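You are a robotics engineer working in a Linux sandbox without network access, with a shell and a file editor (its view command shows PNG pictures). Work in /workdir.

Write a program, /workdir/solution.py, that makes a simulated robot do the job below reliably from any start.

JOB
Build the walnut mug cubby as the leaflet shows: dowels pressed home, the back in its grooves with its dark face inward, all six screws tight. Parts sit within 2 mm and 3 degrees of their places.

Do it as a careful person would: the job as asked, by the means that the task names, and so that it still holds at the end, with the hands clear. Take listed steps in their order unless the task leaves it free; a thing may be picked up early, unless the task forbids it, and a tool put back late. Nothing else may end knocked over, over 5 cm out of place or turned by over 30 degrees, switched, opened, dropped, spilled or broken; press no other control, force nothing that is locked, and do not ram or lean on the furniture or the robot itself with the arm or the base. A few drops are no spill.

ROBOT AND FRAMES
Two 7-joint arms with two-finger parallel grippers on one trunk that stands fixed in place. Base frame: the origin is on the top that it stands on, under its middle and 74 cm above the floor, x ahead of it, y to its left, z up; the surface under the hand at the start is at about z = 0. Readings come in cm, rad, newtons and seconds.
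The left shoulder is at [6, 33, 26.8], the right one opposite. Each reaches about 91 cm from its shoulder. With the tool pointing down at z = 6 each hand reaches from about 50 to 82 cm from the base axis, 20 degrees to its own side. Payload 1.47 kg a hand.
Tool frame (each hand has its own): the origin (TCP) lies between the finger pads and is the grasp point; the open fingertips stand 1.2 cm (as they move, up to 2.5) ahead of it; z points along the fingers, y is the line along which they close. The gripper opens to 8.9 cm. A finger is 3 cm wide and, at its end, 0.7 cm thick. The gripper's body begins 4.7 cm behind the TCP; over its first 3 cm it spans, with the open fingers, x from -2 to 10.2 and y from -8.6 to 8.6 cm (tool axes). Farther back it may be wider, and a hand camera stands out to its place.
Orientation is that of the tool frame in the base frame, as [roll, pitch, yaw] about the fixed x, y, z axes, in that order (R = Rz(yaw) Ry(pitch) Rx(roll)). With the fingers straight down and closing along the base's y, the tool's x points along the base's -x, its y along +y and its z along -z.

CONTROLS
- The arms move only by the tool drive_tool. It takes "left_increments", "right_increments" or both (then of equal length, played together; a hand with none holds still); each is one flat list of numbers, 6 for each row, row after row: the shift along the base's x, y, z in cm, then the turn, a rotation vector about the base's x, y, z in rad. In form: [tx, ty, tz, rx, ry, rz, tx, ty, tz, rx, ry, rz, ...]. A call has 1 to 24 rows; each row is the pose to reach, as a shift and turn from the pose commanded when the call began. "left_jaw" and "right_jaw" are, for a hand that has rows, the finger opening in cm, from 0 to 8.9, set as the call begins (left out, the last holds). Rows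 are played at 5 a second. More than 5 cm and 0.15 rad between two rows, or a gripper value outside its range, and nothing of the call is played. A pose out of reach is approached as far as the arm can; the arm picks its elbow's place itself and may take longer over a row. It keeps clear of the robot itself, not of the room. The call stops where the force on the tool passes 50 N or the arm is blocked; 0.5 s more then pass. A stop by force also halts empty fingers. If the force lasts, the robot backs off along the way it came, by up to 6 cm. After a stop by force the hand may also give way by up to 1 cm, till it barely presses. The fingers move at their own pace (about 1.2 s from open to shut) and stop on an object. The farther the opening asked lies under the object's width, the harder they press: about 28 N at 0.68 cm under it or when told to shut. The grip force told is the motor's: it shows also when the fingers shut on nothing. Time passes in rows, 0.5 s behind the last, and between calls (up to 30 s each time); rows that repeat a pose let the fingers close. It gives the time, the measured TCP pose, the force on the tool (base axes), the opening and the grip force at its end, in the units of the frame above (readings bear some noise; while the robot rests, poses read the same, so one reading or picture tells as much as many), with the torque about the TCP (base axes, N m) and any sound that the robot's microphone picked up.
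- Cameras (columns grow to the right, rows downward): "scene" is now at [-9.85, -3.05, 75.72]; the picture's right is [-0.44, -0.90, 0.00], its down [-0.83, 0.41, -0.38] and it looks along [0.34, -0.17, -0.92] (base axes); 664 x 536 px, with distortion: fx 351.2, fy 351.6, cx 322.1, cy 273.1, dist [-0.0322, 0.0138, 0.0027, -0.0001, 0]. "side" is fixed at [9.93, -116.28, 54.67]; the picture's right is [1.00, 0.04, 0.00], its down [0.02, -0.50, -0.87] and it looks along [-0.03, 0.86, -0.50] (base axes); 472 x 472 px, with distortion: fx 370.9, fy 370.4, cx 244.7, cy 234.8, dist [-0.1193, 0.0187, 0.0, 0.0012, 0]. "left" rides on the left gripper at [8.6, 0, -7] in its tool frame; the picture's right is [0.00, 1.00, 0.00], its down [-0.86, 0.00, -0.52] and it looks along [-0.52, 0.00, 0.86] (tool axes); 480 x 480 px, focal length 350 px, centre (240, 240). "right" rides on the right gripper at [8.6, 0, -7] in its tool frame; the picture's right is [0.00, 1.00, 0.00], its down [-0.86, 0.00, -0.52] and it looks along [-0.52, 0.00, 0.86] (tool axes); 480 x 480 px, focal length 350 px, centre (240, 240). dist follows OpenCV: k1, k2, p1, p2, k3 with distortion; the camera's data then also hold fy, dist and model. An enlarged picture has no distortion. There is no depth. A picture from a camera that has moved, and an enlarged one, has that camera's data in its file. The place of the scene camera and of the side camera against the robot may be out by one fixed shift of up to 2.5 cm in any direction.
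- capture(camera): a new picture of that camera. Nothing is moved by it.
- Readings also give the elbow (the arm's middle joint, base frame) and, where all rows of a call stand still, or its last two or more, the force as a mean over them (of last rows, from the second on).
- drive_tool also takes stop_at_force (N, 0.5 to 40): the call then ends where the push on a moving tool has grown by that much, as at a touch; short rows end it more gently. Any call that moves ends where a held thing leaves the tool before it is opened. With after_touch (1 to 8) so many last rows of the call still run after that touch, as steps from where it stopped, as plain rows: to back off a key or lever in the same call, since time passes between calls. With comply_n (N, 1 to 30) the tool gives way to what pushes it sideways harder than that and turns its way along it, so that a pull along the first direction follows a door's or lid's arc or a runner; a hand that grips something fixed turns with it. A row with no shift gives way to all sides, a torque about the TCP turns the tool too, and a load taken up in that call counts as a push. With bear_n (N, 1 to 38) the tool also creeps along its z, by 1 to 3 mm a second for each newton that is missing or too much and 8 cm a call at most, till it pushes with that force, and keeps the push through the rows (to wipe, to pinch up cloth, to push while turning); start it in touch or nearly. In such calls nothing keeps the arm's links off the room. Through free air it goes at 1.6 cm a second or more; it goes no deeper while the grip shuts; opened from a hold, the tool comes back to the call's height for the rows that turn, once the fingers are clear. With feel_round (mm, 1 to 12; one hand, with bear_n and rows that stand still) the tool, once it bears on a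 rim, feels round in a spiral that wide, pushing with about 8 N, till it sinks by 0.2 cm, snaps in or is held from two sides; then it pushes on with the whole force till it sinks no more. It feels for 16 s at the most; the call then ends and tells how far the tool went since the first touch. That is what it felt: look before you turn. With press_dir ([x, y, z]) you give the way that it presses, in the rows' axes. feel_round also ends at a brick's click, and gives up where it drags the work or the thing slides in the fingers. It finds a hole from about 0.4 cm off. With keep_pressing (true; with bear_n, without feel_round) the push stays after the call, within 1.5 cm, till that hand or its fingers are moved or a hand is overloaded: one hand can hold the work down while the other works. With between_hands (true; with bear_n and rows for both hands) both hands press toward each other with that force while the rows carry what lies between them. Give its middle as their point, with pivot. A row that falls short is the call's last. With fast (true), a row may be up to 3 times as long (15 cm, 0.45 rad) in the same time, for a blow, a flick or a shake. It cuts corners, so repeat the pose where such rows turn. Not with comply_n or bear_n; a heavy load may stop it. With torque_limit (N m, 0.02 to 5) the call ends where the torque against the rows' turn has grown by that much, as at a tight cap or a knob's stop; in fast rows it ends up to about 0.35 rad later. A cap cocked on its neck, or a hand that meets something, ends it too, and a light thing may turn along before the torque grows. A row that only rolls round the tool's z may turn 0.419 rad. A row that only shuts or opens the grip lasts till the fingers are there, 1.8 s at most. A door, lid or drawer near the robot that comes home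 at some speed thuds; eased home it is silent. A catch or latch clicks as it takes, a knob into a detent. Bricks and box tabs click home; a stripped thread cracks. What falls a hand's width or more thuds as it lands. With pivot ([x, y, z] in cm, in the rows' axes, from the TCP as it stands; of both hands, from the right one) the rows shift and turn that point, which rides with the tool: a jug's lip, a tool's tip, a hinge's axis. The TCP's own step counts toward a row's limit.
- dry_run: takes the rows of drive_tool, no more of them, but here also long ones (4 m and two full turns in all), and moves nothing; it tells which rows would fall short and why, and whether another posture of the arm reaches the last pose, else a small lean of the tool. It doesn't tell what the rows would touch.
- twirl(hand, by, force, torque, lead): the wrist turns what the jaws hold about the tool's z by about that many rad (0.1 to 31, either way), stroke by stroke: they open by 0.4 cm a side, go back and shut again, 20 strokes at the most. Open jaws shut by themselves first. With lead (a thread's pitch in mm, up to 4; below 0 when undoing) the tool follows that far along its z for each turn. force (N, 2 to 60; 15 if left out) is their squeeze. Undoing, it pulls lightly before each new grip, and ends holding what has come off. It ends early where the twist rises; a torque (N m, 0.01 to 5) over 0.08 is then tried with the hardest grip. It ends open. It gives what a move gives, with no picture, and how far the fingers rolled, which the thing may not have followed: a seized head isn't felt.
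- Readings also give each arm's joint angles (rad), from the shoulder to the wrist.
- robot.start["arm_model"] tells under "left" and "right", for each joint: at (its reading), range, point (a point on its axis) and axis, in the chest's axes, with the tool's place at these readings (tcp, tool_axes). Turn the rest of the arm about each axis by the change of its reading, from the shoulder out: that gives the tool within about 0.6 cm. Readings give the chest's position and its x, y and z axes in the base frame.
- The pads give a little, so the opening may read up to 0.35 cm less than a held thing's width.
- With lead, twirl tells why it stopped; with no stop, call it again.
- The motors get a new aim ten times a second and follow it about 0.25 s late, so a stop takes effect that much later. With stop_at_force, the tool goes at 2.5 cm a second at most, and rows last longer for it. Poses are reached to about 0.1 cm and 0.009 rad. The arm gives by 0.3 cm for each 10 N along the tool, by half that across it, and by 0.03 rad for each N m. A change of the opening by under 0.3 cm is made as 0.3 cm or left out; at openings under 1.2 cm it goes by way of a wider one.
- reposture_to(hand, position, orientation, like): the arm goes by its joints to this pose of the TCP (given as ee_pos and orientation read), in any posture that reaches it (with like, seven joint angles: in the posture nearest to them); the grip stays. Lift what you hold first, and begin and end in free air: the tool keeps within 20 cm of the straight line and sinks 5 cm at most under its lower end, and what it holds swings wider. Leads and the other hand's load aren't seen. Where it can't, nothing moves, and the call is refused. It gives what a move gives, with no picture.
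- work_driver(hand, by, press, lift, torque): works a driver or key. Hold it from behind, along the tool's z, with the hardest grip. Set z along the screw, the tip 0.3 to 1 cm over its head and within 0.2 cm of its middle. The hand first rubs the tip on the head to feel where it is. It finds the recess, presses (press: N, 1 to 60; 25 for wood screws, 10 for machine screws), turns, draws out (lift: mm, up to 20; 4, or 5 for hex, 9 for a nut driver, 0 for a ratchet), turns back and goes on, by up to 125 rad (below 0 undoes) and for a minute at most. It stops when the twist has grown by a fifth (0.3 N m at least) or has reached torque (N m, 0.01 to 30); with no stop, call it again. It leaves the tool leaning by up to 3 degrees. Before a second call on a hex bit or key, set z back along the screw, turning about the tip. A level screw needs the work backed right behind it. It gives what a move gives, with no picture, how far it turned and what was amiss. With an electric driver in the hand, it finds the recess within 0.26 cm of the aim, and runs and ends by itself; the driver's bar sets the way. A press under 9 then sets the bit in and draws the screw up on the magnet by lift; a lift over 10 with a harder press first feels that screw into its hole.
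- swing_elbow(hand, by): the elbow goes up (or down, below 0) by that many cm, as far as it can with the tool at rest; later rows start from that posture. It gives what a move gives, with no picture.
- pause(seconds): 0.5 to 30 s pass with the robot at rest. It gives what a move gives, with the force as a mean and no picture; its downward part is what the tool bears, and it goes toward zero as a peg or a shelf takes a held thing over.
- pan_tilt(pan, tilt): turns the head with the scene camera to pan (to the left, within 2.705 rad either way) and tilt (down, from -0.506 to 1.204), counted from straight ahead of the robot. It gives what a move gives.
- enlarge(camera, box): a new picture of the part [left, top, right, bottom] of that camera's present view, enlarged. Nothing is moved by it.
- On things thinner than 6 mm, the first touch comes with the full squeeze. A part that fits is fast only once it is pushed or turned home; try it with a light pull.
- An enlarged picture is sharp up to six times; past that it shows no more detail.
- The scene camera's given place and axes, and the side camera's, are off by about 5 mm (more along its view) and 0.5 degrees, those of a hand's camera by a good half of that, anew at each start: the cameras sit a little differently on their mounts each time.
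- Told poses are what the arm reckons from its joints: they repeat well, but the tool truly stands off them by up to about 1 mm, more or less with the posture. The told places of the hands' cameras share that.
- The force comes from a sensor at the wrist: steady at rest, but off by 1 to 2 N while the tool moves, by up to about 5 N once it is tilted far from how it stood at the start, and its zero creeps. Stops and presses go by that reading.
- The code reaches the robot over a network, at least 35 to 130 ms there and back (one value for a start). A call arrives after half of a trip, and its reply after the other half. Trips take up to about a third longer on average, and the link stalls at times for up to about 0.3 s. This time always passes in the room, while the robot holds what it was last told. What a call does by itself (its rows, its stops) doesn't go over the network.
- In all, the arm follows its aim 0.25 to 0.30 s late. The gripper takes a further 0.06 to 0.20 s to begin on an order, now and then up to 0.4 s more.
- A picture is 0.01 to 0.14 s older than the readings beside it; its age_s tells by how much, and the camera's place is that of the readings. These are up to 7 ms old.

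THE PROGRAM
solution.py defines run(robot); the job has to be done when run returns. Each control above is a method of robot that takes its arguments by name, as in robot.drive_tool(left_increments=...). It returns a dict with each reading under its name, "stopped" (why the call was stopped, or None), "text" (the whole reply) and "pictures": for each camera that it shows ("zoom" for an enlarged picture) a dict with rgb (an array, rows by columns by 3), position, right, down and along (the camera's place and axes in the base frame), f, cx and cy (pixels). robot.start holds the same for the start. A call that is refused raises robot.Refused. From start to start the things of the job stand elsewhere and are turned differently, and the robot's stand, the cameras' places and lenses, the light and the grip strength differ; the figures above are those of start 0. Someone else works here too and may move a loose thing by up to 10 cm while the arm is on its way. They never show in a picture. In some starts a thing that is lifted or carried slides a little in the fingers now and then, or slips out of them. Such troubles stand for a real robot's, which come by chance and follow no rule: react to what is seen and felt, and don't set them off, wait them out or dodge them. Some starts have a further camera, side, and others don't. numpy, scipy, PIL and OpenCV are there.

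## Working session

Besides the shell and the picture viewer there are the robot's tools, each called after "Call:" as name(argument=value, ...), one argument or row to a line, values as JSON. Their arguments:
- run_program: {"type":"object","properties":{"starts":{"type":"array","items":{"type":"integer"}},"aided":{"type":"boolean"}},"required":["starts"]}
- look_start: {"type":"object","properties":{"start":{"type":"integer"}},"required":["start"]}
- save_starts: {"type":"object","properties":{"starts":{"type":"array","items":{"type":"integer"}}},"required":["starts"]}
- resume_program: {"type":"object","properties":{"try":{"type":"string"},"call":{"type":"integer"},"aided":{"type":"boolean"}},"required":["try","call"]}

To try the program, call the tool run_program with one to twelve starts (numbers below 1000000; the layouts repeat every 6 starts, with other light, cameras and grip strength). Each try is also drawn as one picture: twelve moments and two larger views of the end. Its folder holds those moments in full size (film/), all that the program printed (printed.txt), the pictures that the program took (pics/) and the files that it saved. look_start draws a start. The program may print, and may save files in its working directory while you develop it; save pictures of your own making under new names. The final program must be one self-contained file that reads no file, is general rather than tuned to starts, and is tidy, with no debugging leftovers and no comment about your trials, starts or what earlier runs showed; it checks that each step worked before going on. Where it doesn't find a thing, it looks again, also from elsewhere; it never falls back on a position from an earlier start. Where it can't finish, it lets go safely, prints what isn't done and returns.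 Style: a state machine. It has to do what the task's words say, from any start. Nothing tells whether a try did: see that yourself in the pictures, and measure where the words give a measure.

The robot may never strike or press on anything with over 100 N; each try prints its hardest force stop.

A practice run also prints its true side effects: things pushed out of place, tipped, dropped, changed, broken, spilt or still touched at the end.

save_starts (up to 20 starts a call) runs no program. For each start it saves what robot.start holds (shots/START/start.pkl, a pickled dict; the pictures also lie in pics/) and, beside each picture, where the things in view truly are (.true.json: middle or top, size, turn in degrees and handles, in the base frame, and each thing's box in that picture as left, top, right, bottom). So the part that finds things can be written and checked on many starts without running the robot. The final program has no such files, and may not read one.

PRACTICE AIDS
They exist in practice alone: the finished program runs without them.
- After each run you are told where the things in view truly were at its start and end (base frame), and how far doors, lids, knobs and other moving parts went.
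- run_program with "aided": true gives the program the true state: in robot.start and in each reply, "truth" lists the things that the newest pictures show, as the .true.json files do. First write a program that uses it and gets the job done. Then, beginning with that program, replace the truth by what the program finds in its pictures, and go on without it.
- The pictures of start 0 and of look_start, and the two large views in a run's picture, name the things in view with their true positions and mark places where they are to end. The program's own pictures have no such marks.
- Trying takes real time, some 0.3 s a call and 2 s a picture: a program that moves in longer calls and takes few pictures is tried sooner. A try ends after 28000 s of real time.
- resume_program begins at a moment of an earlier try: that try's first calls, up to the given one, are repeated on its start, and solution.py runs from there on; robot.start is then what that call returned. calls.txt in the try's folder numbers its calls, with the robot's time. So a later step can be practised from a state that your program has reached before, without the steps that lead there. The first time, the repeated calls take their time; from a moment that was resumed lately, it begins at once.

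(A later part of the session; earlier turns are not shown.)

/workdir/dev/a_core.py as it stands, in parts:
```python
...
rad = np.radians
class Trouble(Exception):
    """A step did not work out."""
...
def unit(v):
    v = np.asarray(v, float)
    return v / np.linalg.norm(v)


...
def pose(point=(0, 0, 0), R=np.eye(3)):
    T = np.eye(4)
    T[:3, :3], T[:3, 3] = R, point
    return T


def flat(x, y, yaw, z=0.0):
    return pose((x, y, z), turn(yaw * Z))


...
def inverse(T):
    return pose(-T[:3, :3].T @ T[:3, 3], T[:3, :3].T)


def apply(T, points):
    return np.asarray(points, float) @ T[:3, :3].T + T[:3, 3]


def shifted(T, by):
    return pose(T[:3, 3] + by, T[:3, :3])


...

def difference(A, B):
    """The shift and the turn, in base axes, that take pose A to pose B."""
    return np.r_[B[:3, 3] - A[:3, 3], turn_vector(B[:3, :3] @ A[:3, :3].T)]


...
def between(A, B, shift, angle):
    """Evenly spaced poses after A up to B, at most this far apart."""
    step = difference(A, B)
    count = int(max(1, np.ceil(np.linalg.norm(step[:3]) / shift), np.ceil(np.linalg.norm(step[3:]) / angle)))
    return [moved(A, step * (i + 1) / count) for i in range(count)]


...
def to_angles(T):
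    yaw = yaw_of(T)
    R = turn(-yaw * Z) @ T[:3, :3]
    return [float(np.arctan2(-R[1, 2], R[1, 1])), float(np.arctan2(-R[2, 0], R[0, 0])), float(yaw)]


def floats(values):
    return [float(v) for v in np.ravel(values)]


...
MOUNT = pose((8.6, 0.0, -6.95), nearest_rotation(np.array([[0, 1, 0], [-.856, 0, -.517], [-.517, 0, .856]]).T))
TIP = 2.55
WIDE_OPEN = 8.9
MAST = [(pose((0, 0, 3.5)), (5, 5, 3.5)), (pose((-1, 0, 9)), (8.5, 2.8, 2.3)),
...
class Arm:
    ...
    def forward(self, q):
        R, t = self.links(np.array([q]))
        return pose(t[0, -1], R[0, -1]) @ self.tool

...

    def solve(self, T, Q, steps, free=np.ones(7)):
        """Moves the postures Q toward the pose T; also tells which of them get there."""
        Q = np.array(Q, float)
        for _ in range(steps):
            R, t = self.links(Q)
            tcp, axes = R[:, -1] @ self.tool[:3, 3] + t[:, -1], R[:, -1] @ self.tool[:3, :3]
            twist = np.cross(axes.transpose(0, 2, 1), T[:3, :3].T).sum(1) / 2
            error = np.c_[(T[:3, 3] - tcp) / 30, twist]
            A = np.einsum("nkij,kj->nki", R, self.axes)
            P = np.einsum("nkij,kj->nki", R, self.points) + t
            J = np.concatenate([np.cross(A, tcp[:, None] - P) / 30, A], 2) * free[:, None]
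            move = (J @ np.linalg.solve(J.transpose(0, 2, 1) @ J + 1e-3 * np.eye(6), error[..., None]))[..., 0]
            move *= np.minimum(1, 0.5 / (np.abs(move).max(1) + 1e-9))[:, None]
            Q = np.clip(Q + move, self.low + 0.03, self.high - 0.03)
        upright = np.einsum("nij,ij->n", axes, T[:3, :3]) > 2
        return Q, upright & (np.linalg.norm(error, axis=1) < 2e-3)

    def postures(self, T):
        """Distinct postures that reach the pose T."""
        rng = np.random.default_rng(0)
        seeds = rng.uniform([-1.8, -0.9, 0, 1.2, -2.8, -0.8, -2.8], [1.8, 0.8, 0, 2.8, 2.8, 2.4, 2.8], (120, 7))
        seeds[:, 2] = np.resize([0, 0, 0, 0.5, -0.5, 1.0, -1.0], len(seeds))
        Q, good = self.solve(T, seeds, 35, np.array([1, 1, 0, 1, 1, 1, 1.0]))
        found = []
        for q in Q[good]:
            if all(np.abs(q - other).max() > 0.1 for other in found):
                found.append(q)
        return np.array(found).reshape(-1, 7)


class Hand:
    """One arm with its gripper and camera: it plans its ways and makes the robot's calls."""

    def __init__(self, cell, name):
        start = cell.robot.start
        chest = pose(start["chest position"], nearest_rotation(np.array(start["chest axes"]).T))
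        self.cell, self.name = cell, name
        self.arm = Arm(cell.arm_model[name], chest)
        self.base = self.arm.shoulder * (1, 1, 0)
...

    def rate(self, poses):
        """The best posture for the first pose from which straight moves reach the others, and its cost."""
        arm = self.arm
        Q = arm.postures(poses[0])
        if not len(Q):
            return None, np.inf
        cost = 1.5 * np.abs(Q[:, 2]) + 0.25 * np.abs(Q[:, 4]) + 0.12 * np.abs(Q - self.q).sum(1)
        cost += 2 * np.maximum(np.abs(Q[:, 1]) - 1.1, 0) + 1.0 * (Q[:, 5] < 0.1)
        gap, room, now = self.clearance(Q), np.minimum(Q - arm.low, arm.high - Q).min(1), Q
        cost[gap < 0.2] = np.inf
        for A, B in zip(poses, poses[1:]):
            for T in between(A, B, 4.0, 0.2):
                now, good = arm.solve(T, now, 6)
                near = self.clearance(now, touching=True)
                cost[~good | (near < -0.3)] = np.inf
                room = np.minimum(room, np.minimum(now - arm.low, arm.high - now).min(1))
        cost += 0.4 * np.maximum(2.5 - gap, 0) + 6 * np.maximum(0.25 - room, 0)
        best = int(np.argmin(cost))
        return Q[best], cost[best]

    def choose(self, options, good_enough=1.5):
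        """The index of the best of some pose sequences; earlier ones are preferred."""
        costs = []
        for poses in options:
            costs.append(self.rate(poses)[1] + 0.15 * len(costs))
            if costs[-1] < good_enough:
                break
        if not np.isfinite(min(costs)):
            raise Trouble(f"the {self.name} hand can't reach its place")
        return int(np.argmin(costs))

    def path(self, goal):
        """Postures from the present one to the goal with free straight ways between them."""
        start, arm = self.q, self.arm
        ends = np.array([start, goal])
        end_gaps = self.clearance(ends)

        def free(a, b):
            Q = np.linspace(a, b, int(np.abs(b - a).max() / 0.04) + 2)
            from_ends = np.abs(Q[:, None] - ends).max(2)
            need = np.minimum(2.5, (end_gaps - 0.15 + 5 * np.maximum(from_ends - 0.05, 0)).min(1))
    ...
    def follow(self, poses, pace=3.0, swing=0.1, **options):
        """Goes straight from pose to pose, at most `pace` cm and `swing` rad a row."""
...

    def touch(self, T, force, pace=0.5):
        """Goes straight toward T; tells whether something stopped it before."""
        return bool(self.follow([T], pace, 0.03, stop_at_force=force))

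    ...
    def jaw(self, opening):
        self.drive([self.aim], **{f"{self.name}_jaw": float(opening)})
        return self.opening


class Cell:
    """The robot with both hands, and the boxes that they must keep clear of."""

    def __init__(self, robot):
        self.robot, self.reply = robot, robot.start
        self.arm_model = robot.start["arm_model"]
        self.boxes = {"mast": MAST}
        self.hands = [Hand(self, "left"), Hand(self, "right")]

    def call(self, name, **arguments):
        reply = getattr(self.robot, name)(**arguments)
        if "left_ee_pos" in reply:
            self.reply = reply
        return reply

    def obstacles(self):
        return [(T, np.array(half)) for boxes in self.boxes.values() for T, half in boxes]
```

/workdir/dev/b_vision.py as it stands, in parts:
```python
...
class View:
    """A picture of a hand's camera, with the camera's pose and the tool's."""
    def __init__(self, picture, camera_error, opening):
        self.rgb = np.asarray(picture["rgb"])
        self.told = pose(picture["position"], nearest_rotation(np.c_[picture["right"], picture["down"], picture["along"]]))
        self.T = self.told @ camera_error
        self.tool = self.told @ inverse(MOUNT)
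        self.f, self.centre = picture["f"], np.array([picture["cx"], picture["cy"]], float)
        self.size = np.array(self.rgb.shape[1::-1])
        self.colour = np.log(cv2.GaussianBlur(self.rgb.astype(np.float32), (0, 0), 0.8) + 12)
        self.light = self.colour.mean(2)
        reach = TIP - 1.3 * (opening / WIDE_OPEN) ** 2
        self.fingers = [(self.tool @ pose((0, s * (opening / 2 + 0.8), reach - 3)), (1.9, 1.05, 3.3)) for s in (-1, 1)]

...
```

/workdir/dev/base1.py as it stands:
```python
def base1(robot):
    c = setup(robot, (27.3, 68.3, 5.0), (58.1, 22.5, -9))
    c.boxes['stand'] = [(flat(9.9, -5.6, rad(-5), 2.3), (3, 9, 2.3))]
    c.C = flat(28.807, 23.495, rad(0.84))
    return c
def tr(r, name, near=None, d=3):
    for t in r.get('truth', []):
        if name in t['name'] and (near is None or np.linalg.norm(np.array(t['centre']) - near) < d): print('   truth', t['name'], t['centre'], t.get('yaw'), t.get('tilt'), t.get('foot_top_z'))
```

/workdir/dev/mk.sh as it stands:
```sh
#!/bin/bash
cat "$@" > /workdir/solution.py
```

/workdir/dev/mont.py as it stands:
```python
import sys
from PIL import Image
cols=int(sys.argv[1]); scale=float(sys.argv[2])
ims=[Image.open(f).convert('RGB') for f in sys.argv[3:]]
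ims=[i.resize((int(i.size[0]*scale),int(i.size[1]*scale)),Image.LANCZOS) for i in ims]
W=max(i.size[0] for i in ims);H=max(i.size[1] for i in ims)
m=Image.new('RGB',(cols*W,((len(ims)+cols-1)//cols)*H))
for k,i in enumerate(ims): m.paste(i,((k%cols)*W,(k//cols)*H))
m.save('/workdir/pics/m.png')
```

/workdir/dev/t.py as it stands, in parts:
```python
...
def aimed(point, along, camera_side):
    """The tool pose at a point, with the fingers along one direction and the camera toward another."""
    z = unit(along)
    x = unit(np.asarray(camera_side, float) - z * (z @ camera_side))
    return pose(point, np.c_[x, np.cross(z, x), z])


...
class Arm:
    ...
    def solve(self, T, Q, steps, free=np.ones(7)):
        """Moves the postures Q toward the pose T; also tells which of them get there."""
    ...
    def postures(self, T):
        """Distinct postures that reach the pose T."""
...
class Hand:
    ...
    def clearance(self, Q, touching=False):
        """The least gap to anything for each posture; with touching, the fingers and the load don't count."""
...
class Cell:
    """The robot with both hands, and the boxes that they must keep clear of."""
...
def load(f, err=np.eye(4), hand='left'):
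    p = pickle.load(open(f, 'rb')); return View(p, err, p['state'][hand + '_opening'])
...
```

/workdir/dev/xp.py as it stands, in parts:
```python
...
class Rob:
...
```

Call:
resume_program(
  try="011_start1",
  call=146,
  aided=true,
)

```text
start 1: the program crashed; ended at 228 s after 21 calls; force stops 0; side effects: none; picture: runs/012_start1/film.png
truly, at the start (base frame, cm): cubby bottom middle [22.3, 27.4, 0.8], turned -90.0 degrees; cubby side middle [26.8, 73.3, 8.3], turned 5.0 degrees; cubby side middle [27.8, 62.3, 8.3], turned 5.0 degrees; cubby divider middle [27.3, 67.8, 7.7], turned 5.0 degrees; cubby back middle [28.3, 57.1, 10.5], turned 5.0 degrees; cubby top middle [26.2, 79.2, 8.3], turned 5.0 degrees; wooden dowel middle [9.1, 2.0, 3.0], turned -95.0 degrees; wooden dowel middle [8.8, -1.0, 3.0], turned -95.0 degrees; wooden dowel middle [8.1, -9.9, 3.0], turned -95.0 degrees; wooden dowel middle [7.8, -12.9, 3.0], turned -95.0 degrees; wooden dowel middle [11.6, -4.2, 3.0], turned -95.0 degrees; wooden dowel middle [11.3, -7.2, 3.0], turned -95.0 degrees; cross screwdriver middle [31.0, -5.9, 10.1], turned -90.0 degrees; electric cross screwdriver middle [30.9, -14.3, 15.9], turned -90.0 degrees; way bar (green end pushed in: it drives in; red: o middle [30.4, -14.3, 10.8], slid to 0.5 (shut -0.5, open 0.5); tool block middle [31.0, -10.0, 3.5], turned -90.0 degrees
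truly, at the end (base frame, cm): cubby bottom middle [28.3, 23.2, 0.8], turned -87.0 degrees; cubby side middle [26.7, 48.6, 5.5], turned 94.0 degrees; cubby side middle [27.8, 62.3, 8.3], turned 5.0 degrees; cubby divider middle [27.3, 67.8, 7.7], turned 5.0 degrees; cubby back middle [28.3, 57.3, 10.4], turned 5.0 degrees; cubby top middle [26.2, 79.3, 8.3], turned 5.0 degrees; wooden dowel middle [9.1, 2.0, 3.0], turned -95.0 degrees; wooden dowel middle [8.8, -1.0, 3.0], turned -95.0 degrees; wooden dowel middle [8.1, -9.9, 3.0], turned -95.0 degrees; wooden dowel middle [7.8, -12.9, 3.0], turned -95.0 degrees; wooden dowel middle [22.7, 39.1, 2.0], turned -87.0 degrees; wooden dowel middle [31.0, 39.6, 2.0], turned -88.0 degrees; cross screwdriver middle [31.1, -6.5, 10.1], turned -90.0 degrees; screw stand middle [9.9, -5.6, 1.6], turned -95.0 degrees; tool block middle [31.1, -10.8, 3.5], turned -90.0 degrees; electric cross screwdriver middle [30.9, -14.8, 15.9], turned -91.0 degrees
truly, parts that move: way bar (green end pushed in: it drives in; red: o slides from -5 (shut) to 5 (open) mm: 5 at the start, 5 to 5 on the way, 5 at the end; electric cross screwdriver shaft turns from 0 (shut) to 360 (open) degrees: 0.1 at the start, 0.1 to 0.1 on the way, 0.1 at the end
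 M [0.0, 0.32, -0.01] open 1.59 27.7 {'clock': '214.1'}
   truth cubby side [28.4, 39.8, 12.9] -169.0 90 [3.4, 22.4]
   truth cubby bottom [28.6, 23.5, 0.8] -88.0 180 [0.0, 1.6]
touch p [33.77 39.9  20.33] F [-0.2, 0.6, -2.7] M [-0.04, -0.18, 0.06] open 1.59 27.4 {'stopped': 'stopped in row 2 (left hand): the force on the tool changed ', 'clock': '215.4'}
   truth cubby side [28.0, 39.7, 12.8] -164.0 90 [3.5, 22.1]
   truth cubby bottom [28.3, 23.5, 0.8] -88.0 180 [0.0, 1.6]
touch10 p [33.88 39.9  20.15] F [-0.2, -0.1, -2.2] M [-0.02, -0.05, 0.02] open 1.59 27.8 {'stopped': 'stopped in row 4 (left hand): the force on the tool changed ', 'clock': '217.2'}
   truth cubby side [28.0, 39.8, 12.7] -147.0 90 [3.5, 21.9]
   truth cubby bottom [28.3, 23.5, 0.8] -88.0 180 [0.0, 1.6]
touch20 p [33.89 39.86 20.1 ] F [0.0, -0.1, -1.8] M [-0.06, -0.08, 0.05] open 1.59 28.0 {'stopped': 'stopped in row 6 (left hand): the force on the tool changed ', 'clock': '219.4'}
   truth cubby side [28.0, 39.8, 12.6] -84.0 90 [3.5, 21.8]
   truth cubby bottom [28.3, 23.5, 0.8] -88.0 180 [0.0, 1.6]
open p [33.76 39.9  20.04] F [-0.1, 0.3, 0.0] M [-0.02, 0.0, 0.03] open 2.96 0.1 {'clock': '221.1'}
   truth cubby bottom [28.3, 23.2, 0.8] -87.0 180 [0.0, 1.6]
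REFUSED drive_tool row 1 steps farther than a row can; nothing moved 
Traceback (most recent call last):
  File "solution.py", line 702, in run
    L.line(shifted(L.T, 4 * Z)); L.line(T); L.jaw(0)
                                 ~~~~~~^^^
  File "solution.py", line 426, in line
    stopped = self.follow([T], pace, swing)
  File "solution.py", line 419, in follow
    stopped = self.drive(rows[first:first + 24], **options)
  File "solution.py", line 409, in drive
    stopped = self.cell.call("drive_tool", **options)["stopped"]
              ~~~~~~~~~~~~~~^^^^^^^^^^^^^^^^^^^^^^^^^
  File "solution.py", line 458, in call
    reply = getattr(self.robot, name)(**arguments)
  File "solution.py", line 649, in f
    try: r = getattr(s.r, n)(**k)
             ~~~~~~~~~~~~~~~^^^^^
Refused: row 1 steps farther than a row can; nothing moved
```

```bash
cd /workdir/runs/012_start1; head -3 printed.txt | cut -c1-200; python3 ../../dev/mont.py 4 .75 a.png b.png c.png d.png
```

```text
hover p [33.95 39.85 20.6 ] F [7.7, 1.1, 15.3] M [0.0, 0.32, -0.01] open 1.59 27.7 {'clock': '214.1'}
   truth cubby side [28.4, 39.8, 12.9] -169.0 90 [3.4, 22.4]
   truth cubby bottom [28.6, 23.5, 0.8] -88.0 180 [0.0, 1.6]
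```

View /workdir/pics/m.png

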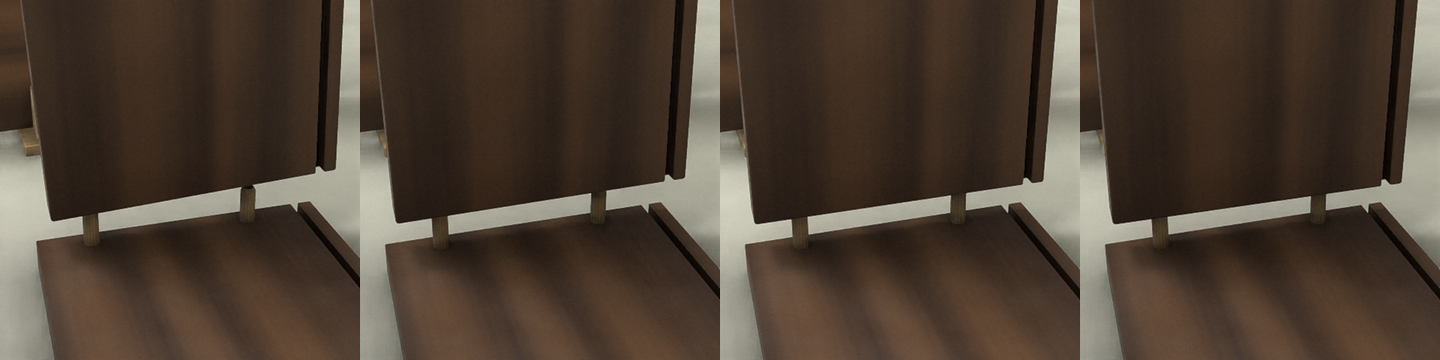

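```bash
cd /workdir/dev; cat > e10.py <<'EOF'
def run(robot):
    c = base1(robot); L, R = c.hands; C = flat(28.6, 23.5, rad(2))
    part = 'left side'; del c.boxes[part]
    def see(n):
        r = c.call('capture', camera='right')
        for t in r['truth']:
            if t['name'] == 'cubby side' and t['centre'][2] > 9: print(n, r['clock'], np.array(t['centre']) - L.T[:3, 3], round(t['foot_top_z'][1] - t['foot_top_z'][0], 1), r['left_ft_torque'], r['left_grasp_force'])
    T = L.T
    see('0')
    for k in range(3): c.call('pause', seconds=2); see('pause')
    for k in range(8):
        L.follow([shifted(T, 8 * Z)]); see('up'); L.follow([shifted(T, 3 * Z)]); see('down')
EOF
./mk.sh a_core.py kit.py b_vision.py model.py xp.py base1.py e10.py
```

```text
(no output)
```

Call:
resume_program(
  try="011_start1",
  call=146,
  aided=true,
)

```text
start 1: the program crashed; ended at 212 s after 1 calls; force stops 0; side effects: mug cubby side l is still touched; picture: runs/013_start1/film.png
truly, at the start (base frame, cm): cubby bottom middle [22.3, 27.4, 0.8], turned -90.0 degrees; cubby side middle [26.8, 73.3, 8.3], turned 5.0 degrees; cubby side middle [27.8, 62.3, 8.3], turned 5.0 degrees; cubby divider middle [27.3, 67.8, 7.7], turned 5.0 degrees; cubby back middle [28.3, 57.1, 10.5], turned 5.0 degrees; cubby top middle [26.2, 79.2, 8.3], turned 5.0 degrees; wooden dowel middle [9.1, 2.0, 3.0], turned -95.0 degrees; wooden dowel middle [8.8, -1.0, 3.0], turned -95.0 degrees; wooden dowel middle [8.1, -9.9, 3.0], turned -95.0 degrees; wooden dowel middle [7.8, -12.9, 3.0], turned -95.0 degrees; wooden dowel middle [11.6, -4.2, 3.0], turned -95.0 degrees; wooden dowel middle [11.3, -7.2, 3.0], turned -95.0 degrees; cross screwdriver middle [31.0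, -5.9, 10.1], turned -90.0 degrees; electric cross screwdriver middle [30.9, -14.3, 15.9], turned -90.0 degrees; way bar (green end pushed in: it drives in; red: o middle [30.4, -14.3, 10.8], slid to 0.5 (shut -0.5, open 0.5); tool block middle [31.0, -10.0, 3.5], turned -90.0 degrees
truly, at the end (base frame, cm): cubby bottom middle [28.6, 23.5, 0.8], turned -88.0 degrees; cubby side middle [28.3, 39.8, 13.4], turned -173.0 degrees; cubby divider middle [27.3, 67.8, 7.7], turned 5.0 degrees; cubby back middle [28.3, 57.1, 10.5], turned 5.0 degrees; cubby top middle [26.2, 79.2, 8.3], turned 5.0 degrees; wooden dowel middle [9.1, 2.0, 3.0], turned -95.0 degrees; wooden dowel middle [8.8, -1.0, 3.0], turned -95.0 degrees; wooden dowel middle [8.1, -9.9, 3.0], turned -95.0 degrees; wooden dowel middle [7.8, -12.9, 3.0], turned -95.0 degrees; wooden dowel middle [23.3, 39.5, 2.0], turned -88.0 degrees; wooden dowel middle [31.6, 39.8, 2.0], turned -91.0 degrees; cross screwdriver middle [31.1, -6.5, 10.1], turned -90.0 degrees; screw stand middle [9.9, -5.6, 1.6], turned -95.0 degrees; tool block middle [31.1, -10.8, 3.5], turned -90.0 degrees; leaflet middle [58.1, 22.5, 13.3], turned -99.0 degrees; electric cross screwdriver middle [30.9, -14.8, 15.9], turned -91.0 degrees
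truly, parts that move: way bar (green end pushed in: it drives in; red: o slides from -5 (shut) to 5 (open) mm: 5 at the start, 5 to 5 on the way, 5 at the end
Traceback (most recent call last):
  File "solution.py", line 699, in run
    see('0')
    ~~~^^^^^
  File "solution.py", line 697, in see
    if t['name'] == 'cubby side' and t['centre'][2] > 9: print(n, r['clock'], np.array(t['centre']) - L.T[:3, 3], round(t['foot_top_z'][1] - t['foot_top_z'][0], 1), r['left_ft_torque'], r['left_grasp_force'])
                                                                  ~^^^^^^^^^
KeyError: 'clock'
```

```bash
cd /workdir/dev; cat > e10.py <<'EOF'
def run(robot):
    c = base1(robot); L, R = c.hands; C = flat(28.6, 23.5, rad(2))
    part = 'left side'; del c.boxes[part]
    def see(n):
        tt = c.call('capture', camera='right')['truth']; r = c.reply
        for t in tt:
            if t['name'] == 'cubby side' and t['centre'][2] > 9: print(n, r['clock'], np.array(t['centre']) - L.T[:3, 3], round(t['foot_top_z'][1] - t['foot_top_z'][0], 1), r['left_ft_torque'], r['left_grasp_force'])
    T = L.T
    see('0')
    for k in range(3): c.call('pause', seconds=2); see('pause')
    for k in range(8):
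        L.follow([shifted(T, 8 * Z)]); see('up'); L.follow([shifted(T, 3 * Z)]); see('down')
    for k in range(3): c.call('pause', seconds=10); see('pause')
EOF
./mk.sh a_core.py kit.py b_vision.py model.py xp.py base1.py e10.py
```

```text
(no output)
```

Call:
resume_program(
  try="011_start1",
  call=141,
  aided=true,
)

```text
start 1: the program ran to its end; ended at 267 s after 45 calls; force stops 0; side effects: mug cubby side l is still touched; picture: runs/014_start1/film.png
truly, at the start (base frame, cm): cubby bottom middle [22.3, 27.4, 0.8], turned -90.0 degrees; cubby side middle [26.8, 73.3, 8.3], turned 5.0 degrees; cubby side middle [27.8, 62.3, 8.3], turned 5.0 degrees; cubby divider middle [27.3, 67.8, 7.7], turned 5.0 degrees; cubby back middle [28.3, 57.1, 10.5], turned 5.0 degrees; cubby top middle [26.2, 79.2, 8.3], turned 5.0 degrees; wooden dowel middle [9.1, 2.0, 3.0], turned -95.0 degrees; wooden dowel middle [8.8, -1.0, 3.0], turned -95.0 degrees; wooden dowel middle [8.1, -9.9, 3.0], turned -95.0 degrees; wooden dowel middle [7.8, -12.9, 3.0], turned -95.0 degrees; wooden dowel middle [11.6, -4.2, 3.0], turned -95.0 degrees; wooden dowel middle [11.3, -7.2, 3.0], turned -95.0 degrees; cross screwdriver middle [31.0, -5.9, 10.1], turned -90.0 degrees; electric cross screwdriver middle [30.9, -14.3, 15.9], turned -90.0 degrees; way bar (green end pushed in: it drives in; red: o middle [30.4, -14.3, 10.8], slid to 0.5 (shut -0.5, open 0.5); tool block middle [31.0, -10.0, 3.5], turned -90.0 degrees
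truly, at the end (base frame, cm): cubby bottom middle [28.6, 23.5, 0.8], turned -88.0 degrees; cubby side middle [27.9, 39.7, 21.9], turned -5.0 degrees; cubby divider middle [27.3, 67.8, 7.7], turned 5.0 degrees; cubby back middle [28.3, 57.1, 10.5], turned 5.0 degrees; cubby top middle [26.2, 79.2, 8.3], turned 5.0 degrees; wooden dowel middle [9.1, 2.0, 3.0], turned -95.0 degrees; wooden dowel middle [8.8, -1.0, 3.0], turned -95.0 degrees; wooden dowel middle [8.1, -9.9, 3.0], turned -95.0 degrees; wooden dowel middle [7.8, -12.9, 3.0], turned -95.0 degrees; wooden dowel middle [23.3, 39.5, 2.0], turned -88.0 degrees; wooden dowel middle [31.6, 39.8, 2.0], turned -91.0 degrees; cross screwdriver middle [31.1, -6.5, 10.1], turned -90.0 degrees; screw stand middle [9.9, -5.6, 1.6], turned -95.0 degrees; tool block middle [31.1, -10.8, 3.5], turned -90.0 degrees; electric cross screwdriver middle [30.9, -14.8, 15.9], turned -91.0 degrees; way bar (green end pushed in: it drives in; red: o middle [30.5, -14.9, 10.8], slid to 0.5 (shut -0.5, open 0.5)
truly, parts that move: way bar (green end pushed in: it drives in; red: o slides from -5 (shut) to 5 (open) mm: 5 at the start, 5 to 5 on the way, 5 at the end; electric cross screwdriver shaft turns from 0 (shut) to 360 (open) degrees: 0.1 at the start, 0.1 to 0.1 on the way, 0.1 at the end
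0 209.7 [-5.9  -0.13 -7.26] 18.4 [-0.04, -0.19, 0.06] 28.1
pause 212.4 [-5.83 -0.16 -7.27] 18.3 [-0.04, -0.18, 0.06] 28.0
pause 215.0 [-5.83 -0.16 -7.27] 18.3 [-0.02, -0.19, 0.04] 27.8
pause 217.6 [-5.83 -0.16 -7.27] 18.3 [-0.04, -0.18, 0.06] 28.3
up 218.9 [-5.86 -0.07 -7.24] 18.4 [0.01, -0.12, 0.0] 28.5
down 220.0 [-5.85 -0.11 -7.28] 18.3 [-0.02, -0.19, 0.03] 28.0
up 221.0 [-5.84 -0.1  -7.22] 18.4 [-0.01, -0.08, 0.03] 27.5
down 222.1 [-5.86 -0.16 -7.32] 18.3 [-0.02, -0.13, 0.03] 27.5
up 223.2 [-5.88 -0.14 -7.24] 18.4 [-0.03, -0.11, 0.03] 28.0
down 224.2 [-5.89 -0.18 -7.24] 18.4 [-0.02, -0.14, 0.03] 28.2
up 225.3 [-5.9  -0.16 -7.22] 18.4 [-0.01, -0.12, 0.03] 28.2
down 226.5 [-5.89 -0.08 -7.22] 18.4 [-0.04, -0.13, 0.04] 28.3
up 227.6 [-5.89 -0.13 -7.29] 18.3 [-0.01, -0.1, 0.02] 27.2
down 228.7 [-5.9  -0.15 -7.24] 18.3 [0.02, -0.1, -0.01] 27.9
up 229.8 [-5.89 -0.16 -7.19] 18.4 [-0.02, -0.13, 0.02] 27.8
down 230.8 [-5.88 -0.15 -7.25] 18.4 [0.02, -0.14, 0.0] 27.8
up 231.9 [-5.93 -0.16 -7.29] 18.3 [-0.01, -0.1, 0.02] 28.1
down 233.0 [-5.84 -0.09 -7.23] 18.4 [-0.02, -0.17, 0.03] 27.7
up 234.1 [-5.89 -0.13 -7.27] 18.4 [-0.04, -0.12, 0.05] 27.9
down 235.1 [-5.84 -0.18 -7.21] 18.3 [-0.02, -0.15, 0.02] 27.9
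pause 245.8 [-5.84 -0.17 -7.23] 18.4 [-0.02, -0.16, 0.03] 28.0
pause 256.4 [-5.84 -0.17 -7.23] 18.4 [0.0, -0.16, 0.01] 27.7
pause 267.0 [-5.84 -0.17 -7.23] 18.4 [-0.01, -0.15, 0.02] 27.7
```

```bash
cd /workdir/dev
cat > fake.py <<'EOF'
import pickle
np.set_printoptions(precision=3, suppress=True, linewidth=200)
class Fake:
    class Refused(Exception): pass
    def __init__(s, n=1): s.start = pickle.load(open(f'/workdir/shots/{n}/start.pkl', 'rb'))
EOF
cat > t2.py <<'EOF'
c = Cell(Fake()); L, R = c.hands
print(L.arm.low, L.arm.high)
for n in range(6):
    s = Fake(n).start; print(n, s['left_ee_pos'], s['right_ee_pos'], s['left_joint angles'], s['right_joint angles'], s['head pan, tilt'])
for p in [(23.8,39.6,6.0),(22,39.6,6),(22,24,6),(24,24,6),(22,33,6),(22,40,18),(22,40,42)]:
  for d in (X,Y,-Y):
    T = aimed(p, -Z, d); Q = L.arm.postures(T); Q = Q[(np.abs(Q[:,2])<.01)&(Q[:,5]>0)&(np.abs(Q[:,4])<1)]
    print(p, d, Q[:1], L.clearance(Q)[:1] if len(Q) else None)
EOF
cat a_core.py fake.py t2.py > t.py; python3 t.py
```

```text
[-3.054 -2.025 -3.054 -0.052 -3.054 -1.658 -3.054] [3.054 2.059 3.054 3.159 3.054 3.107 3.054]
0 [38.68, -5.81, 30.22] [41.3, -50.88, 30.81] [0.777, 0.098, 0.099, 1.712, -0.009, 1.333, -2.265] [-1.171, -0.353, 0.595, 2.098, 0.201, 1.342, 2.492] [-0.459, 1.176]
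1 [35.92, 53.09, 33.74] [39.07, 2.82, 35.5] [-0.916, -0.417, 0.258, 2.119, 0.105, 1.428, 2.443] [0.745, 0.035, 0.084, 1.635, -0.003, 1.47, -2.314] [0.688, 1.105]
2 [6.84, 73.03, 35.14] [38.68, 5.88, 31.82] [-1.522, -0.262, -0.024, 1.96, -0.005, 1.443, 1.597] [0.812, 0.098, 0.065, 1.665, -0.005, 1.377, -2.265] [0.644, 1.098]
3 [6.85, 73.03, 28.95] [46.06, 5.07, 27.61] [-1.515, -0.264, -0.031, 2.136, -0.009, 1.269, 1.599] [0.696, 0.258, 0.075, 1.58, -0.021, 1.302, -2.368] [0.831, 1.08]
4 [6.9, 73.06, 28.41] [45.41, 8.75, 29.05] [-1.518, -0.262, -0.028, 2.15, -0.007, 1.251, 1.597] [0.74, 0.34, 0.093, 1.426, -0.031, 1.377, -2.309] [0.792, 1.1]
5 [6.87, 73.04, 27.17] [39.07, 2.73, 36.96] [-1.532, -0.257, -0.016, 2.182, -0.005, 1.216, 1.595] [0.745, 0.04, 0.082, 1.588, -0.003, 1.513, -2.316] [0.717, 1.009]
(23.8, 39.6, 6.0) [1. 0. 0.] [] None
(23.8, 39.6, 6.0) [0. 1. 0.] [] None
(23.8, 39.6, 6.0) [-0. -1. -0.] [] None
(22, 39.6, 6) [1. 0. 0.] [] None
(22, 39.6, 6) [0. 1. 0.] [] None
(22, 39.6, 6) [-0. -1. -0.] [] None
(22, 24, 6) [1. 0. 0.] [] None
(22, 24, 6) [0. 1. 0.] [] None
(22, 24, 6) [-0. -1. -0.] [] None
(24, 24, 6) [1. 0. 0.] [] None
(24, 24, 6) [0. 1. 0.] [] None
(24, 24, 6) [-0. -1. -0.] [] None
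(22, 33, 6) [1. 0. 0.] [] None
(22, 33, 6) [0. 1. 0.] [] None
(22, 33, 6) [-0. -1. -0.] [] None
(22, 40, 18) [1. 0. 0.] [[-0.412 -1.189  0.     2.98  -0.     1.351 -0.411]] [6.586]
(22, 40, 18) [0. 1. 0.] [[-0.412 -1.19   0.     2.98  -0.     1.351  1.159]] [4.535]
(22, 40, 18) [-0. -1. -0.] [[-0.412 -1.19   0.     2.98  -0.     1.351 -1.982]] [4.534]
(22, 40, 42) [1. 0. 0.] [[-0.412 -0.925  0.     2.179 -0.     1.888 -0.412]] [13.021]
(22, 40, 42) [0. 1. 0.] [[-0.412 -0.925  0.     2.179 -0.     1.888  1.159]] [12.707]
(22, 40, 42) [-0. -1. -0.] [[-0.412 -0.925  0.     2.179 -0.     1.888 -1.982]] [12.706]
```

```bash
cd /workdir/dev; cat > t2.py <<'EOF'
c = Cell(Fake()); L, R = c.hands
for z in (4.5, 6, 10, 14, 18, 22):
  for tilt in (0, 10, 20, 30):
    q = np.array([[0, 0, 0, 2.4, 0, .8, 0.]]); last = None
    for r in np.arange(36, 5, -.5):
        T = aimed((6 + r, 33, z), (-np.sin(rad(tilt)), 0, -np.cos(rad(tilt))), X)
        q, good = L.arm.solve(T, q, 25, np.array([1, 1, 0, 1, 1, 1, 1.]))
        if not good[0] or q[0, 3] > 3.10: break
        last = r, q[0].round(2), L.clearance(q).round(1)
    print(z, tilt, last)
EOF
cat a_core.py fake.py t2.py > t.py; python3 t.py
```

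```text
4.5 0 (np.float64(23.0), array([ 0.  , -0.44,  0.  ,  3.08,  0.  ,  0.5 ,  0.  ]), array([1.9]))
4.5 10 (np.float64(18.0), array([ 0.  , -0.53,  0.  ,  3.1 ,  0.  ,  0.74,  0.  ]), array([1.9]))
4.5 20 (np.float64(13.5), array([ 0.  , -0.54,  0.  ,  3.1 ,  0.  ,  0.93,  0.  ]), array([2.]))
4.5 30 (np.float64(9.5), array([ 0.  , -0.48,  0.  ,  3.09,  0.  ,  1.06,  0.  ]), array([2.]))
6 0 (np.float64(22.5), array([ 0.  , -0.55,  0.  ,  3.09,  0.  ,  0.6 ,  0.  ]), array([3.4]))
6 10 (np.float64(18.0), array([ 0.  , -0.6 ,  0.  ,  3.09,  0.  ,  0.84,  0.  ]), array([3.4]))
6 20 (np.float64(13.0), array([ 0.  , -0.64,  0.  ,  3.1 ,  0.  ,  1.03,  0.  ]), array([3.5]))
6 30 (np.float64(9.0), array([ 0.  , -0.58,  0.  ,  3.09,  0.  ,  1.16,  0.  ]), array([3.5]))
10 0 (np.float64(21.0), array([ 0.  , -0.82,  0.  ,  3.09, -0.  ,  0.88,  0.  ]), array([5.6]))
10 10 (np.float64(15.5), array([ 0.  , -0.93,  0.  ,  3.1 ,  0.  ,  1.15,  0.  ]), array([5.2]))
10 20 (np.float64(11.0), array([ 0.  , -0.93,  0.  ,  3.1 ,  0.  ,  1.33,  0.  ]), array([3.7]))
10 30 (np.float64(7.0), array([ 0.  , -0.88,  0.  ,  3.1 ,  0.  ,  1.45,  0.  ]), array([1.6]))
14 0 (np.float64(17.0), array([ 0.  , -1.21,  0.  ,  3.1 , -0.  ,  1.25,  0.  ]), array([5.2]))
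14 10 (np.float64(11.5), array([ 0.  , -1.3 ,  0.  ,  3.1 ,  0.  ,  1.52,  0.  ]), array([2.9]))
14 20 (np.float64(6.5), array([ 0.  , -1.34,  0.  ,  3.1 ,  0.  ,  1.73,  0.  ]), array([0.1]))
14 30 (np.float64(5.5), array([ 0.  , -1.08,  0.  ,  3.05,  0.  ,  1.7 ,  0.  ]), array([0.9]))
18 0 (np.float64(5.5), array([ 0.  , -1.97,  0.  ,  3.07, -0.  ,  2.04,  0.  ]), array([-2.6]))
18 10 (np.float64(5.5), array([ 0.  , -1.67,  0.  ,  3.04,  0.  ,  1.95,  0.  ]), array([-1.6]))
18 20 (np.float64(5.5), array([ 0.  , -1.38,  0.  ,  2.99,  0.  ,  1.87,  0.  ]), array([-0.3]))
18 30 (np.float64(5.5), array([ 0.  , -1.1 ,  0.  ,  2.94,  0.  ,  1.83,  0.  ]), array([1.1]))
22 0 (np.float64(5.5), array([ 0.  , -1.81,  0.  ,  2.94, -0.  ,  2.01,  0.  ]), array([-1.4]))
22 10 (np.float64(5.5), array([ 0.  , -1.56,  0.  ,  2.9 ,  0.  ,  1.98,  0.  ]), array([-0.3]))
22 20 (np.float64(5.5), array([ 0.  , -1.33,  0.  ,  2.87,  0.  ,  1.95,  0.  ]), array([0.3]))
22 30 (np.float64(5.5), array([ 0.  , -1.1 ,  0.  ,  2.83,  0.  ,  1.94,  0.  ]), array([0.6]))
```

```bash
cd /workdir/dev
python3 - <<'EOF'
s=open('a_core.py').read()
a=s.index('    def postures(self, T):'); b=s.index('class Hand:')
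s=s[:a]+'''    def postures(self, T):
        """Distinct postures that reach the pose T with the elbow up and the wrist bent the usual way."""
        rng = np.random.default_rng(0)
        seeds = rng.uniform([-1.8, -0.9, 0, 1.2, -2.6, 0.5, -2.8], [1.8, 0.8, 0, 2.8, 2.6, 2.4, 2.8], (70, 7))
        seeds[:, 2] = np.resize([0, 0, 0, 0.4, -0.4], len(seeds))
        Q, good = self.solve(T, seeds, 30, np.array([1, 1, 0, 1, 1, 1, 1.0]))
        found = []
        for q in Q[good & (Q[:, 5] > 0.2) & (Q[:, 3] > 0.6) & (np.abs(Q[:, 0]) < 2.3)]:
            if all(np.abs(q - other).max() > 0.1 for other in found):
                found.append(q)
        return np.array(found).reshape(-1, 7)


'''+s[b:]
a=s.index('    def rate(self, poses):'); b=s.index('    def touch(self')
s=s[:a]+'''    def rate(self, poses):
        """The best posture for the first pose from which straight moves reach the others, and its cost."""
        arm = self.arm
        Q = arm.postures(poses[0])
        if not len(Q):
            return None, np.inf
        cost = 2.5 * np.abs(Q[:, 2]) + 0.1 * np.abs(Q - self.q).sum(1) + 2 * np.maximum(np.abs(Q[:, 1]) - 1.2, 0)
        gap, room, now = self.clearance(Q), arm.room(Q), Q
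        cost[gap < 0.2] = np.inf
        for A, B in zip(poses, poses[1:]):
            for T in between(A, B, 4.0, 0.2):
                now, good = arm.solve(T, now, 6)
                near = self.clearance(now, touching=True)
                cost[~good | (near < -0.3)] = np.inf
                gap, room = np.minimum(gap, near + 1), np.minimum(room, arm.room(now))
        cost += 0.5 * np.maximum(2.5 - gap, 0) + 8 * np.maximum(0.25 - room, 0)
        best = int(np.argmin(cost))
        return Q[best], cost[best]

    def choose(self, options, good_enough=0.9):
        """The index of the best of some pose sequences; earlier ones are preferred."""
        costs = []
        for poses in options:
            costs.append(self.rate(poses)[1] + 0.1 * len(costs))
            if costs[-1] < good_enough:
                break
        if not np.isfinite(min(costs)):
            raise Trouble(f"the {self.name} hand can't reach its place")
        return int(np.argmin(costs))

    def path(self, goal):
        """Postures from the present one to the goal with free straight ways between them."""
        start, arm = self.q, self.arm
        ends = np.array([start, goal])
        end_gaps = self.clearance(ends)

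        def free(a, b, margin):
            Q = np.linspace(a, b, int(np.abs(b - a).max() / 0.04) + 2)
            from_ends = np.abs(Q[:, None] - ends).max(2)
            need = np.minimum(margin, (end_gaps - 0.15 + 6 * np.maximum(from_ends - 0.05, 0)).min(1))
            return all((self.clearance(Q[k::3]) >= need[k::3]).all() for k in range(min(3, len(Q))))

        def raised(q, height):
            T = arm.forward(q)
            if T[2, 3] > height - 2:
                return []
            Q, good = arm.solve(shifted(T, (height - T[2, 3]) * Z), [q], 25)
            return [Q[0]] if good[0] and Q[0, 5] > 0.2 else []

        for margin in (4.0, 2.5):
            for height in (0, 16, 28, 38, 50):
                way = [start, *raised(start, height), *raised(goal, height), goal]
                if all(free(a, b, margin) for a, b in zip(way, way[1:])):
                    if len(way) > 2 and free(way[0], way[2], margin):
                        del way[1]
                    return way
        return self.wander(start, goal, lambda a, b: free(a, b, 2.5))

    def wander(self, start, goal, free):
        """Grows a tree of postures from either end until they meet, and shortens the way through them."""
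        trees = [[(start, None)], [(goal, None)]]
        for k in range(700):
            spread = (0.3 + k / 400) * np.array([1, .7, .1, 1, .6, .6, .8])
            sample = start + self.rng.random() * (goal - start) + self.rng.normal(size=7) * spread
            sample, tips = np.clip(sample, self.arm.low + 0.1, self.arm.high - 0.1), []
            sample[5] = max(sample[5], 0.4)
            for tree in trees:
                node = min(tree, key=lambda n: np.linalg.norm(n[0] - sample))
                reach = np.linalg.norm(sample - node[0])
                if free(node[0], sample):
                    tree.append((sample, node))
                    tips.append(tree[-1])
                elif reach > 0.35 and free(node[0], part := node[0] + (sample - node[0]) * 0.35 / reach):
                    tree.append((part, node))
            if len(tips) == 2:
                break
        else:
            raise Trouble(f"the {self.name} hand finds no free way")
        halves = [[], []]
        for half, node in zip(halves, tips):
            while node is not None:
                half.append(node[0])
                node = node[1]
        way = halves[0][::-1] + halves[1][1:]
        for _ in range(40):
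            i = self.rng.integers(1, len(way) - 1)
            middle = way[i] + self.rng.uniform(0.2, 0.6) * ((way[i - 1] + way[i + 1]) / 2 - way[i])
            if len(way) > 3 and free(way[i - 1], way[i + 1]):
                del way[i]
            elif free(way[i - 1], middle) and free(middle, way[i + 1]):
                way[i] = middle
        return way

    # moving

    def travel(self, T, *then):
        """Goes through free air to T, in a posture from which straight moves reach the further poses."""
        goal, cost = self.rate([T, *then])
        if not np.isfinite(cost):
            raise Trouble(f"the {self.name} hand can't reach its place")
        for _ in range(4):
            way = self.path(goal)
            if all(self.sweep(q) for q in way[1:]):
                return
        raise Trouble(f"the {self.name} hand doesn't get to its place")

    def sweep(self, goal):
        """Leads the tool along the way on which all joints turn evenly to this posture."""
        pace, swing = (3.0, 0.11) if len(self.load) else (4.5, 0.14)
        poses = [self.arm.forward(q) for q in np.linspace(self.q, goal, 31)]
        steps = np.array([difference(A, B) for A, B in zip(poses, poses[1:])])
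        effort = np.maximum(np.linalg.norm(steps[:, :3], axis=1) / pace, np.linalg.norm(steps[:, 3:], axis=1) / swing)
        effort = np.r_[0, np.cumsum(effort + 1e-6)]
        marks = np.interp(np.linspace(0, effort[-1], int(1.05 * effort[-1]) + 2)[1:], effort, np.linspace(0, 1, 31))
        stopped = self.follow([self.arm.forward(self.q + f * (goal - self.q)) for f in marks], 4.9, 0.149)
        if stopped and self.cell.reply["stopped"] and "force" in stopped:
            raise Trouble(f"the {self.name} hand met something on its way")
        if not stopped and self.strays_from(goal):
            self.reposture(goal)
        return not stopped and not self.strays_from(goal)

    def strays_from(self, posture):
        off = self.q - posture
        return max(abs(off[0]), abs(off[2])) > 0.45 or np.abs(off[3:]).max() > 0.6

    def reposture(self, q):
        T = self.arm.forward(q)
        try:
            self.cell.call("reposture_to", hand=self.name, position=floats(T[:3, 3]), orientation=to_angles(T),
                           like=floats(q))
            self.aim = self.T
        except self.cell.robot.Refused:
            pass

    def drive(self, poses, **options):
        """One call of drive_tool through these poses; gives the reason why it fell short, or None."""
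        options[f"{self.name}_increments"] = floats([difference(self.aim, T) for T in poses])
        stopped = self.cell.call("drive_tool", **options)["stopped"]
        off = difference(self.T, poses[-1])
        if not stopped and "bear_n" not in options and (np.linalg.norm(off[:3]) > 1.5 or np.linalg.norm(off[3:]) > 0.1):
            stopped = "out of reach"
        self.aim = self.T if stopped or "bear_n" in options else poses[-1]
        return stopped

    def follow(self, poses, pace=3.0, swing=0.1, **options):
        """Goes straight from pose to pose, at most `pace` cm and `swing` rad a row."""
        rows = [T for A, B in zip([self.aim, *poses], poses) for T in between(A, B, pace, swing)]
        for batch in np.array_split(rows, (len(rows) + 23) // 24):
            stopped = self.drive(batch, **options)
            if stopped:
                return stopped
        return None

    def line(self, T, pace=3.0, swing=0.1):
        """Goes straight to T through free air and makes up for what it falls short."""
        stopped = self.follow([T], pace, swing)
        for _ in range(2):
            off = difference(self.T, T)
            if stopped or (np.linalg.norm(off[:3]) < 0.13 and np.linalg.norm(off[3:]) < 0.012):
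                break
            self.aim = self.T
            stopped = self.follow([T], pace, swing)
        if stopped:
            raise Trouble(f"the {self.name} hand was stopped: {stopped}")

'''+s[b:]
s=s.replace('''    def solve(self, T, Q''','''    def room(self, Q):
        """How far each posture stays from the joints' limits; the elbow may come closer to its own."""
        return (np.minimum(Q - self.low, self.high - Q) + (0, 0, 0, 0.17, 0, 0, 0)).min(1)

    def solve(self, T, Q''')
s=s.replace('''        return self.opening


class Cell''','''        return self.opening

    def look(self, points=None, border=1.5):
        """A picture of this hand's camera; with points, of the part that holds them, enlarged."""
        if points is not None:
            in_camera = apply(inverse(self.T @ MOUNT), np.reshape(points, (-1, 3)))
            depth = np.maximum(in_camera[:, 2:], 1)
            pixels, reach = FRAME / 2 + FOCAL * in_camera[:, :2] / depth, FOCAL * border / depth
            low, high = np.clip([(pixels - reach).min(0), (pixels + reach).max(0)], 0, FRAME)
            size = max((high - low).max(), FRAME / 6)
            if size < 0.8 * FRAME:
                corner = np.clip((low + high - size) / 2, 0, FRAME - size)
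                box = [int(v) for v in (*corner, *(corner + size))]
                picture = self.cell.call("enlarge", camera=self.name, box=box)["pictures"]["zoom"]
                return View(picture, self.camera_error, self.opening)
        return View(self.cell.call("capture", camera=self.name)["pictures"][self.name], self.camera_error, self.opening)


class Cell''')
s=s.replace('TIP = 2.55\n','FRAME, FOCAL = 480, 350\nTIP = 2.55\n')
s=s.replace('''def difference(A, B):''','''def viewpoint(eye, target, up):
    """The tool pose that has its camera at the eye, looking at the target, with `up` at the top of the picture."""
    along = unit(np.asarray(target, float) - eye)
    down = -unit(np.asarray(up, float) - along * (along @ up))
    return pose(eye, np.c_[np.cross(down, along), down, along]) @ inverse(MOUNT)


def difference(A, B):''')
open('a_core.py','w').write(s)
EOF
cat >> xp.py <<'EOF'
VIEWS = []
_View = View.__init__
def _keep(s, picture, *a):
    _View(s, picture, *a); s.picture = picture; VIEWS.append(s)
View.__init__ = _keep
def dump(name, views, **extra):
    pickle.dump(dict(extra, views=[(v.picture, v.opening) for v in views]), open(name + '.pkl', 'wb'))
_sweep = Hand.sweep
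def _sw(s, goal):
    r = _sweep(s, goal)
    if np.abs(s.q - goal).max() > .25 or not r: print('sweep', s.name, r, 'want', goal.round(2), 'got', s.q.round(2), s.cell.reply.get('stopped'))
    return r
Hand.sweep = _sw
EOF
sed -i 's/        self.rgb = np.asarray(picture\["rgb"\])/        self.rgb, self.opening = np.asarray(picture["rgb"]), opening/' b_vision.py
cat > e11.py <<'EOF'
def run(robot):
    c = Cell(Rob(robot)); L, R = c.hands; t0 = time.time()
    c.boxes['unknown'] = [(pose((45, 0, 13.5)), (30, 100, 13.5))]
    for h in c.hands: h.line(shifted(h.T, (48 - h.T[2, 3]) * Z), 4.5)
    V = []
    for h, ys in ((L, (66, )), (R, (-2, -34, -66)), (L, (34,))):
        for y in ys:
            h.travel(viewpoint((30, y, 60), (30, y, 0), X)); V.append(h.look()); print(h.q)
    dump('survey', V)
    print('time', time.time() - t0, c.reply['clock'])
EOF
./mk.sh a_core.py kit.py b_vision.py model.py xp.py e11.py
```

```text
(no output)
```

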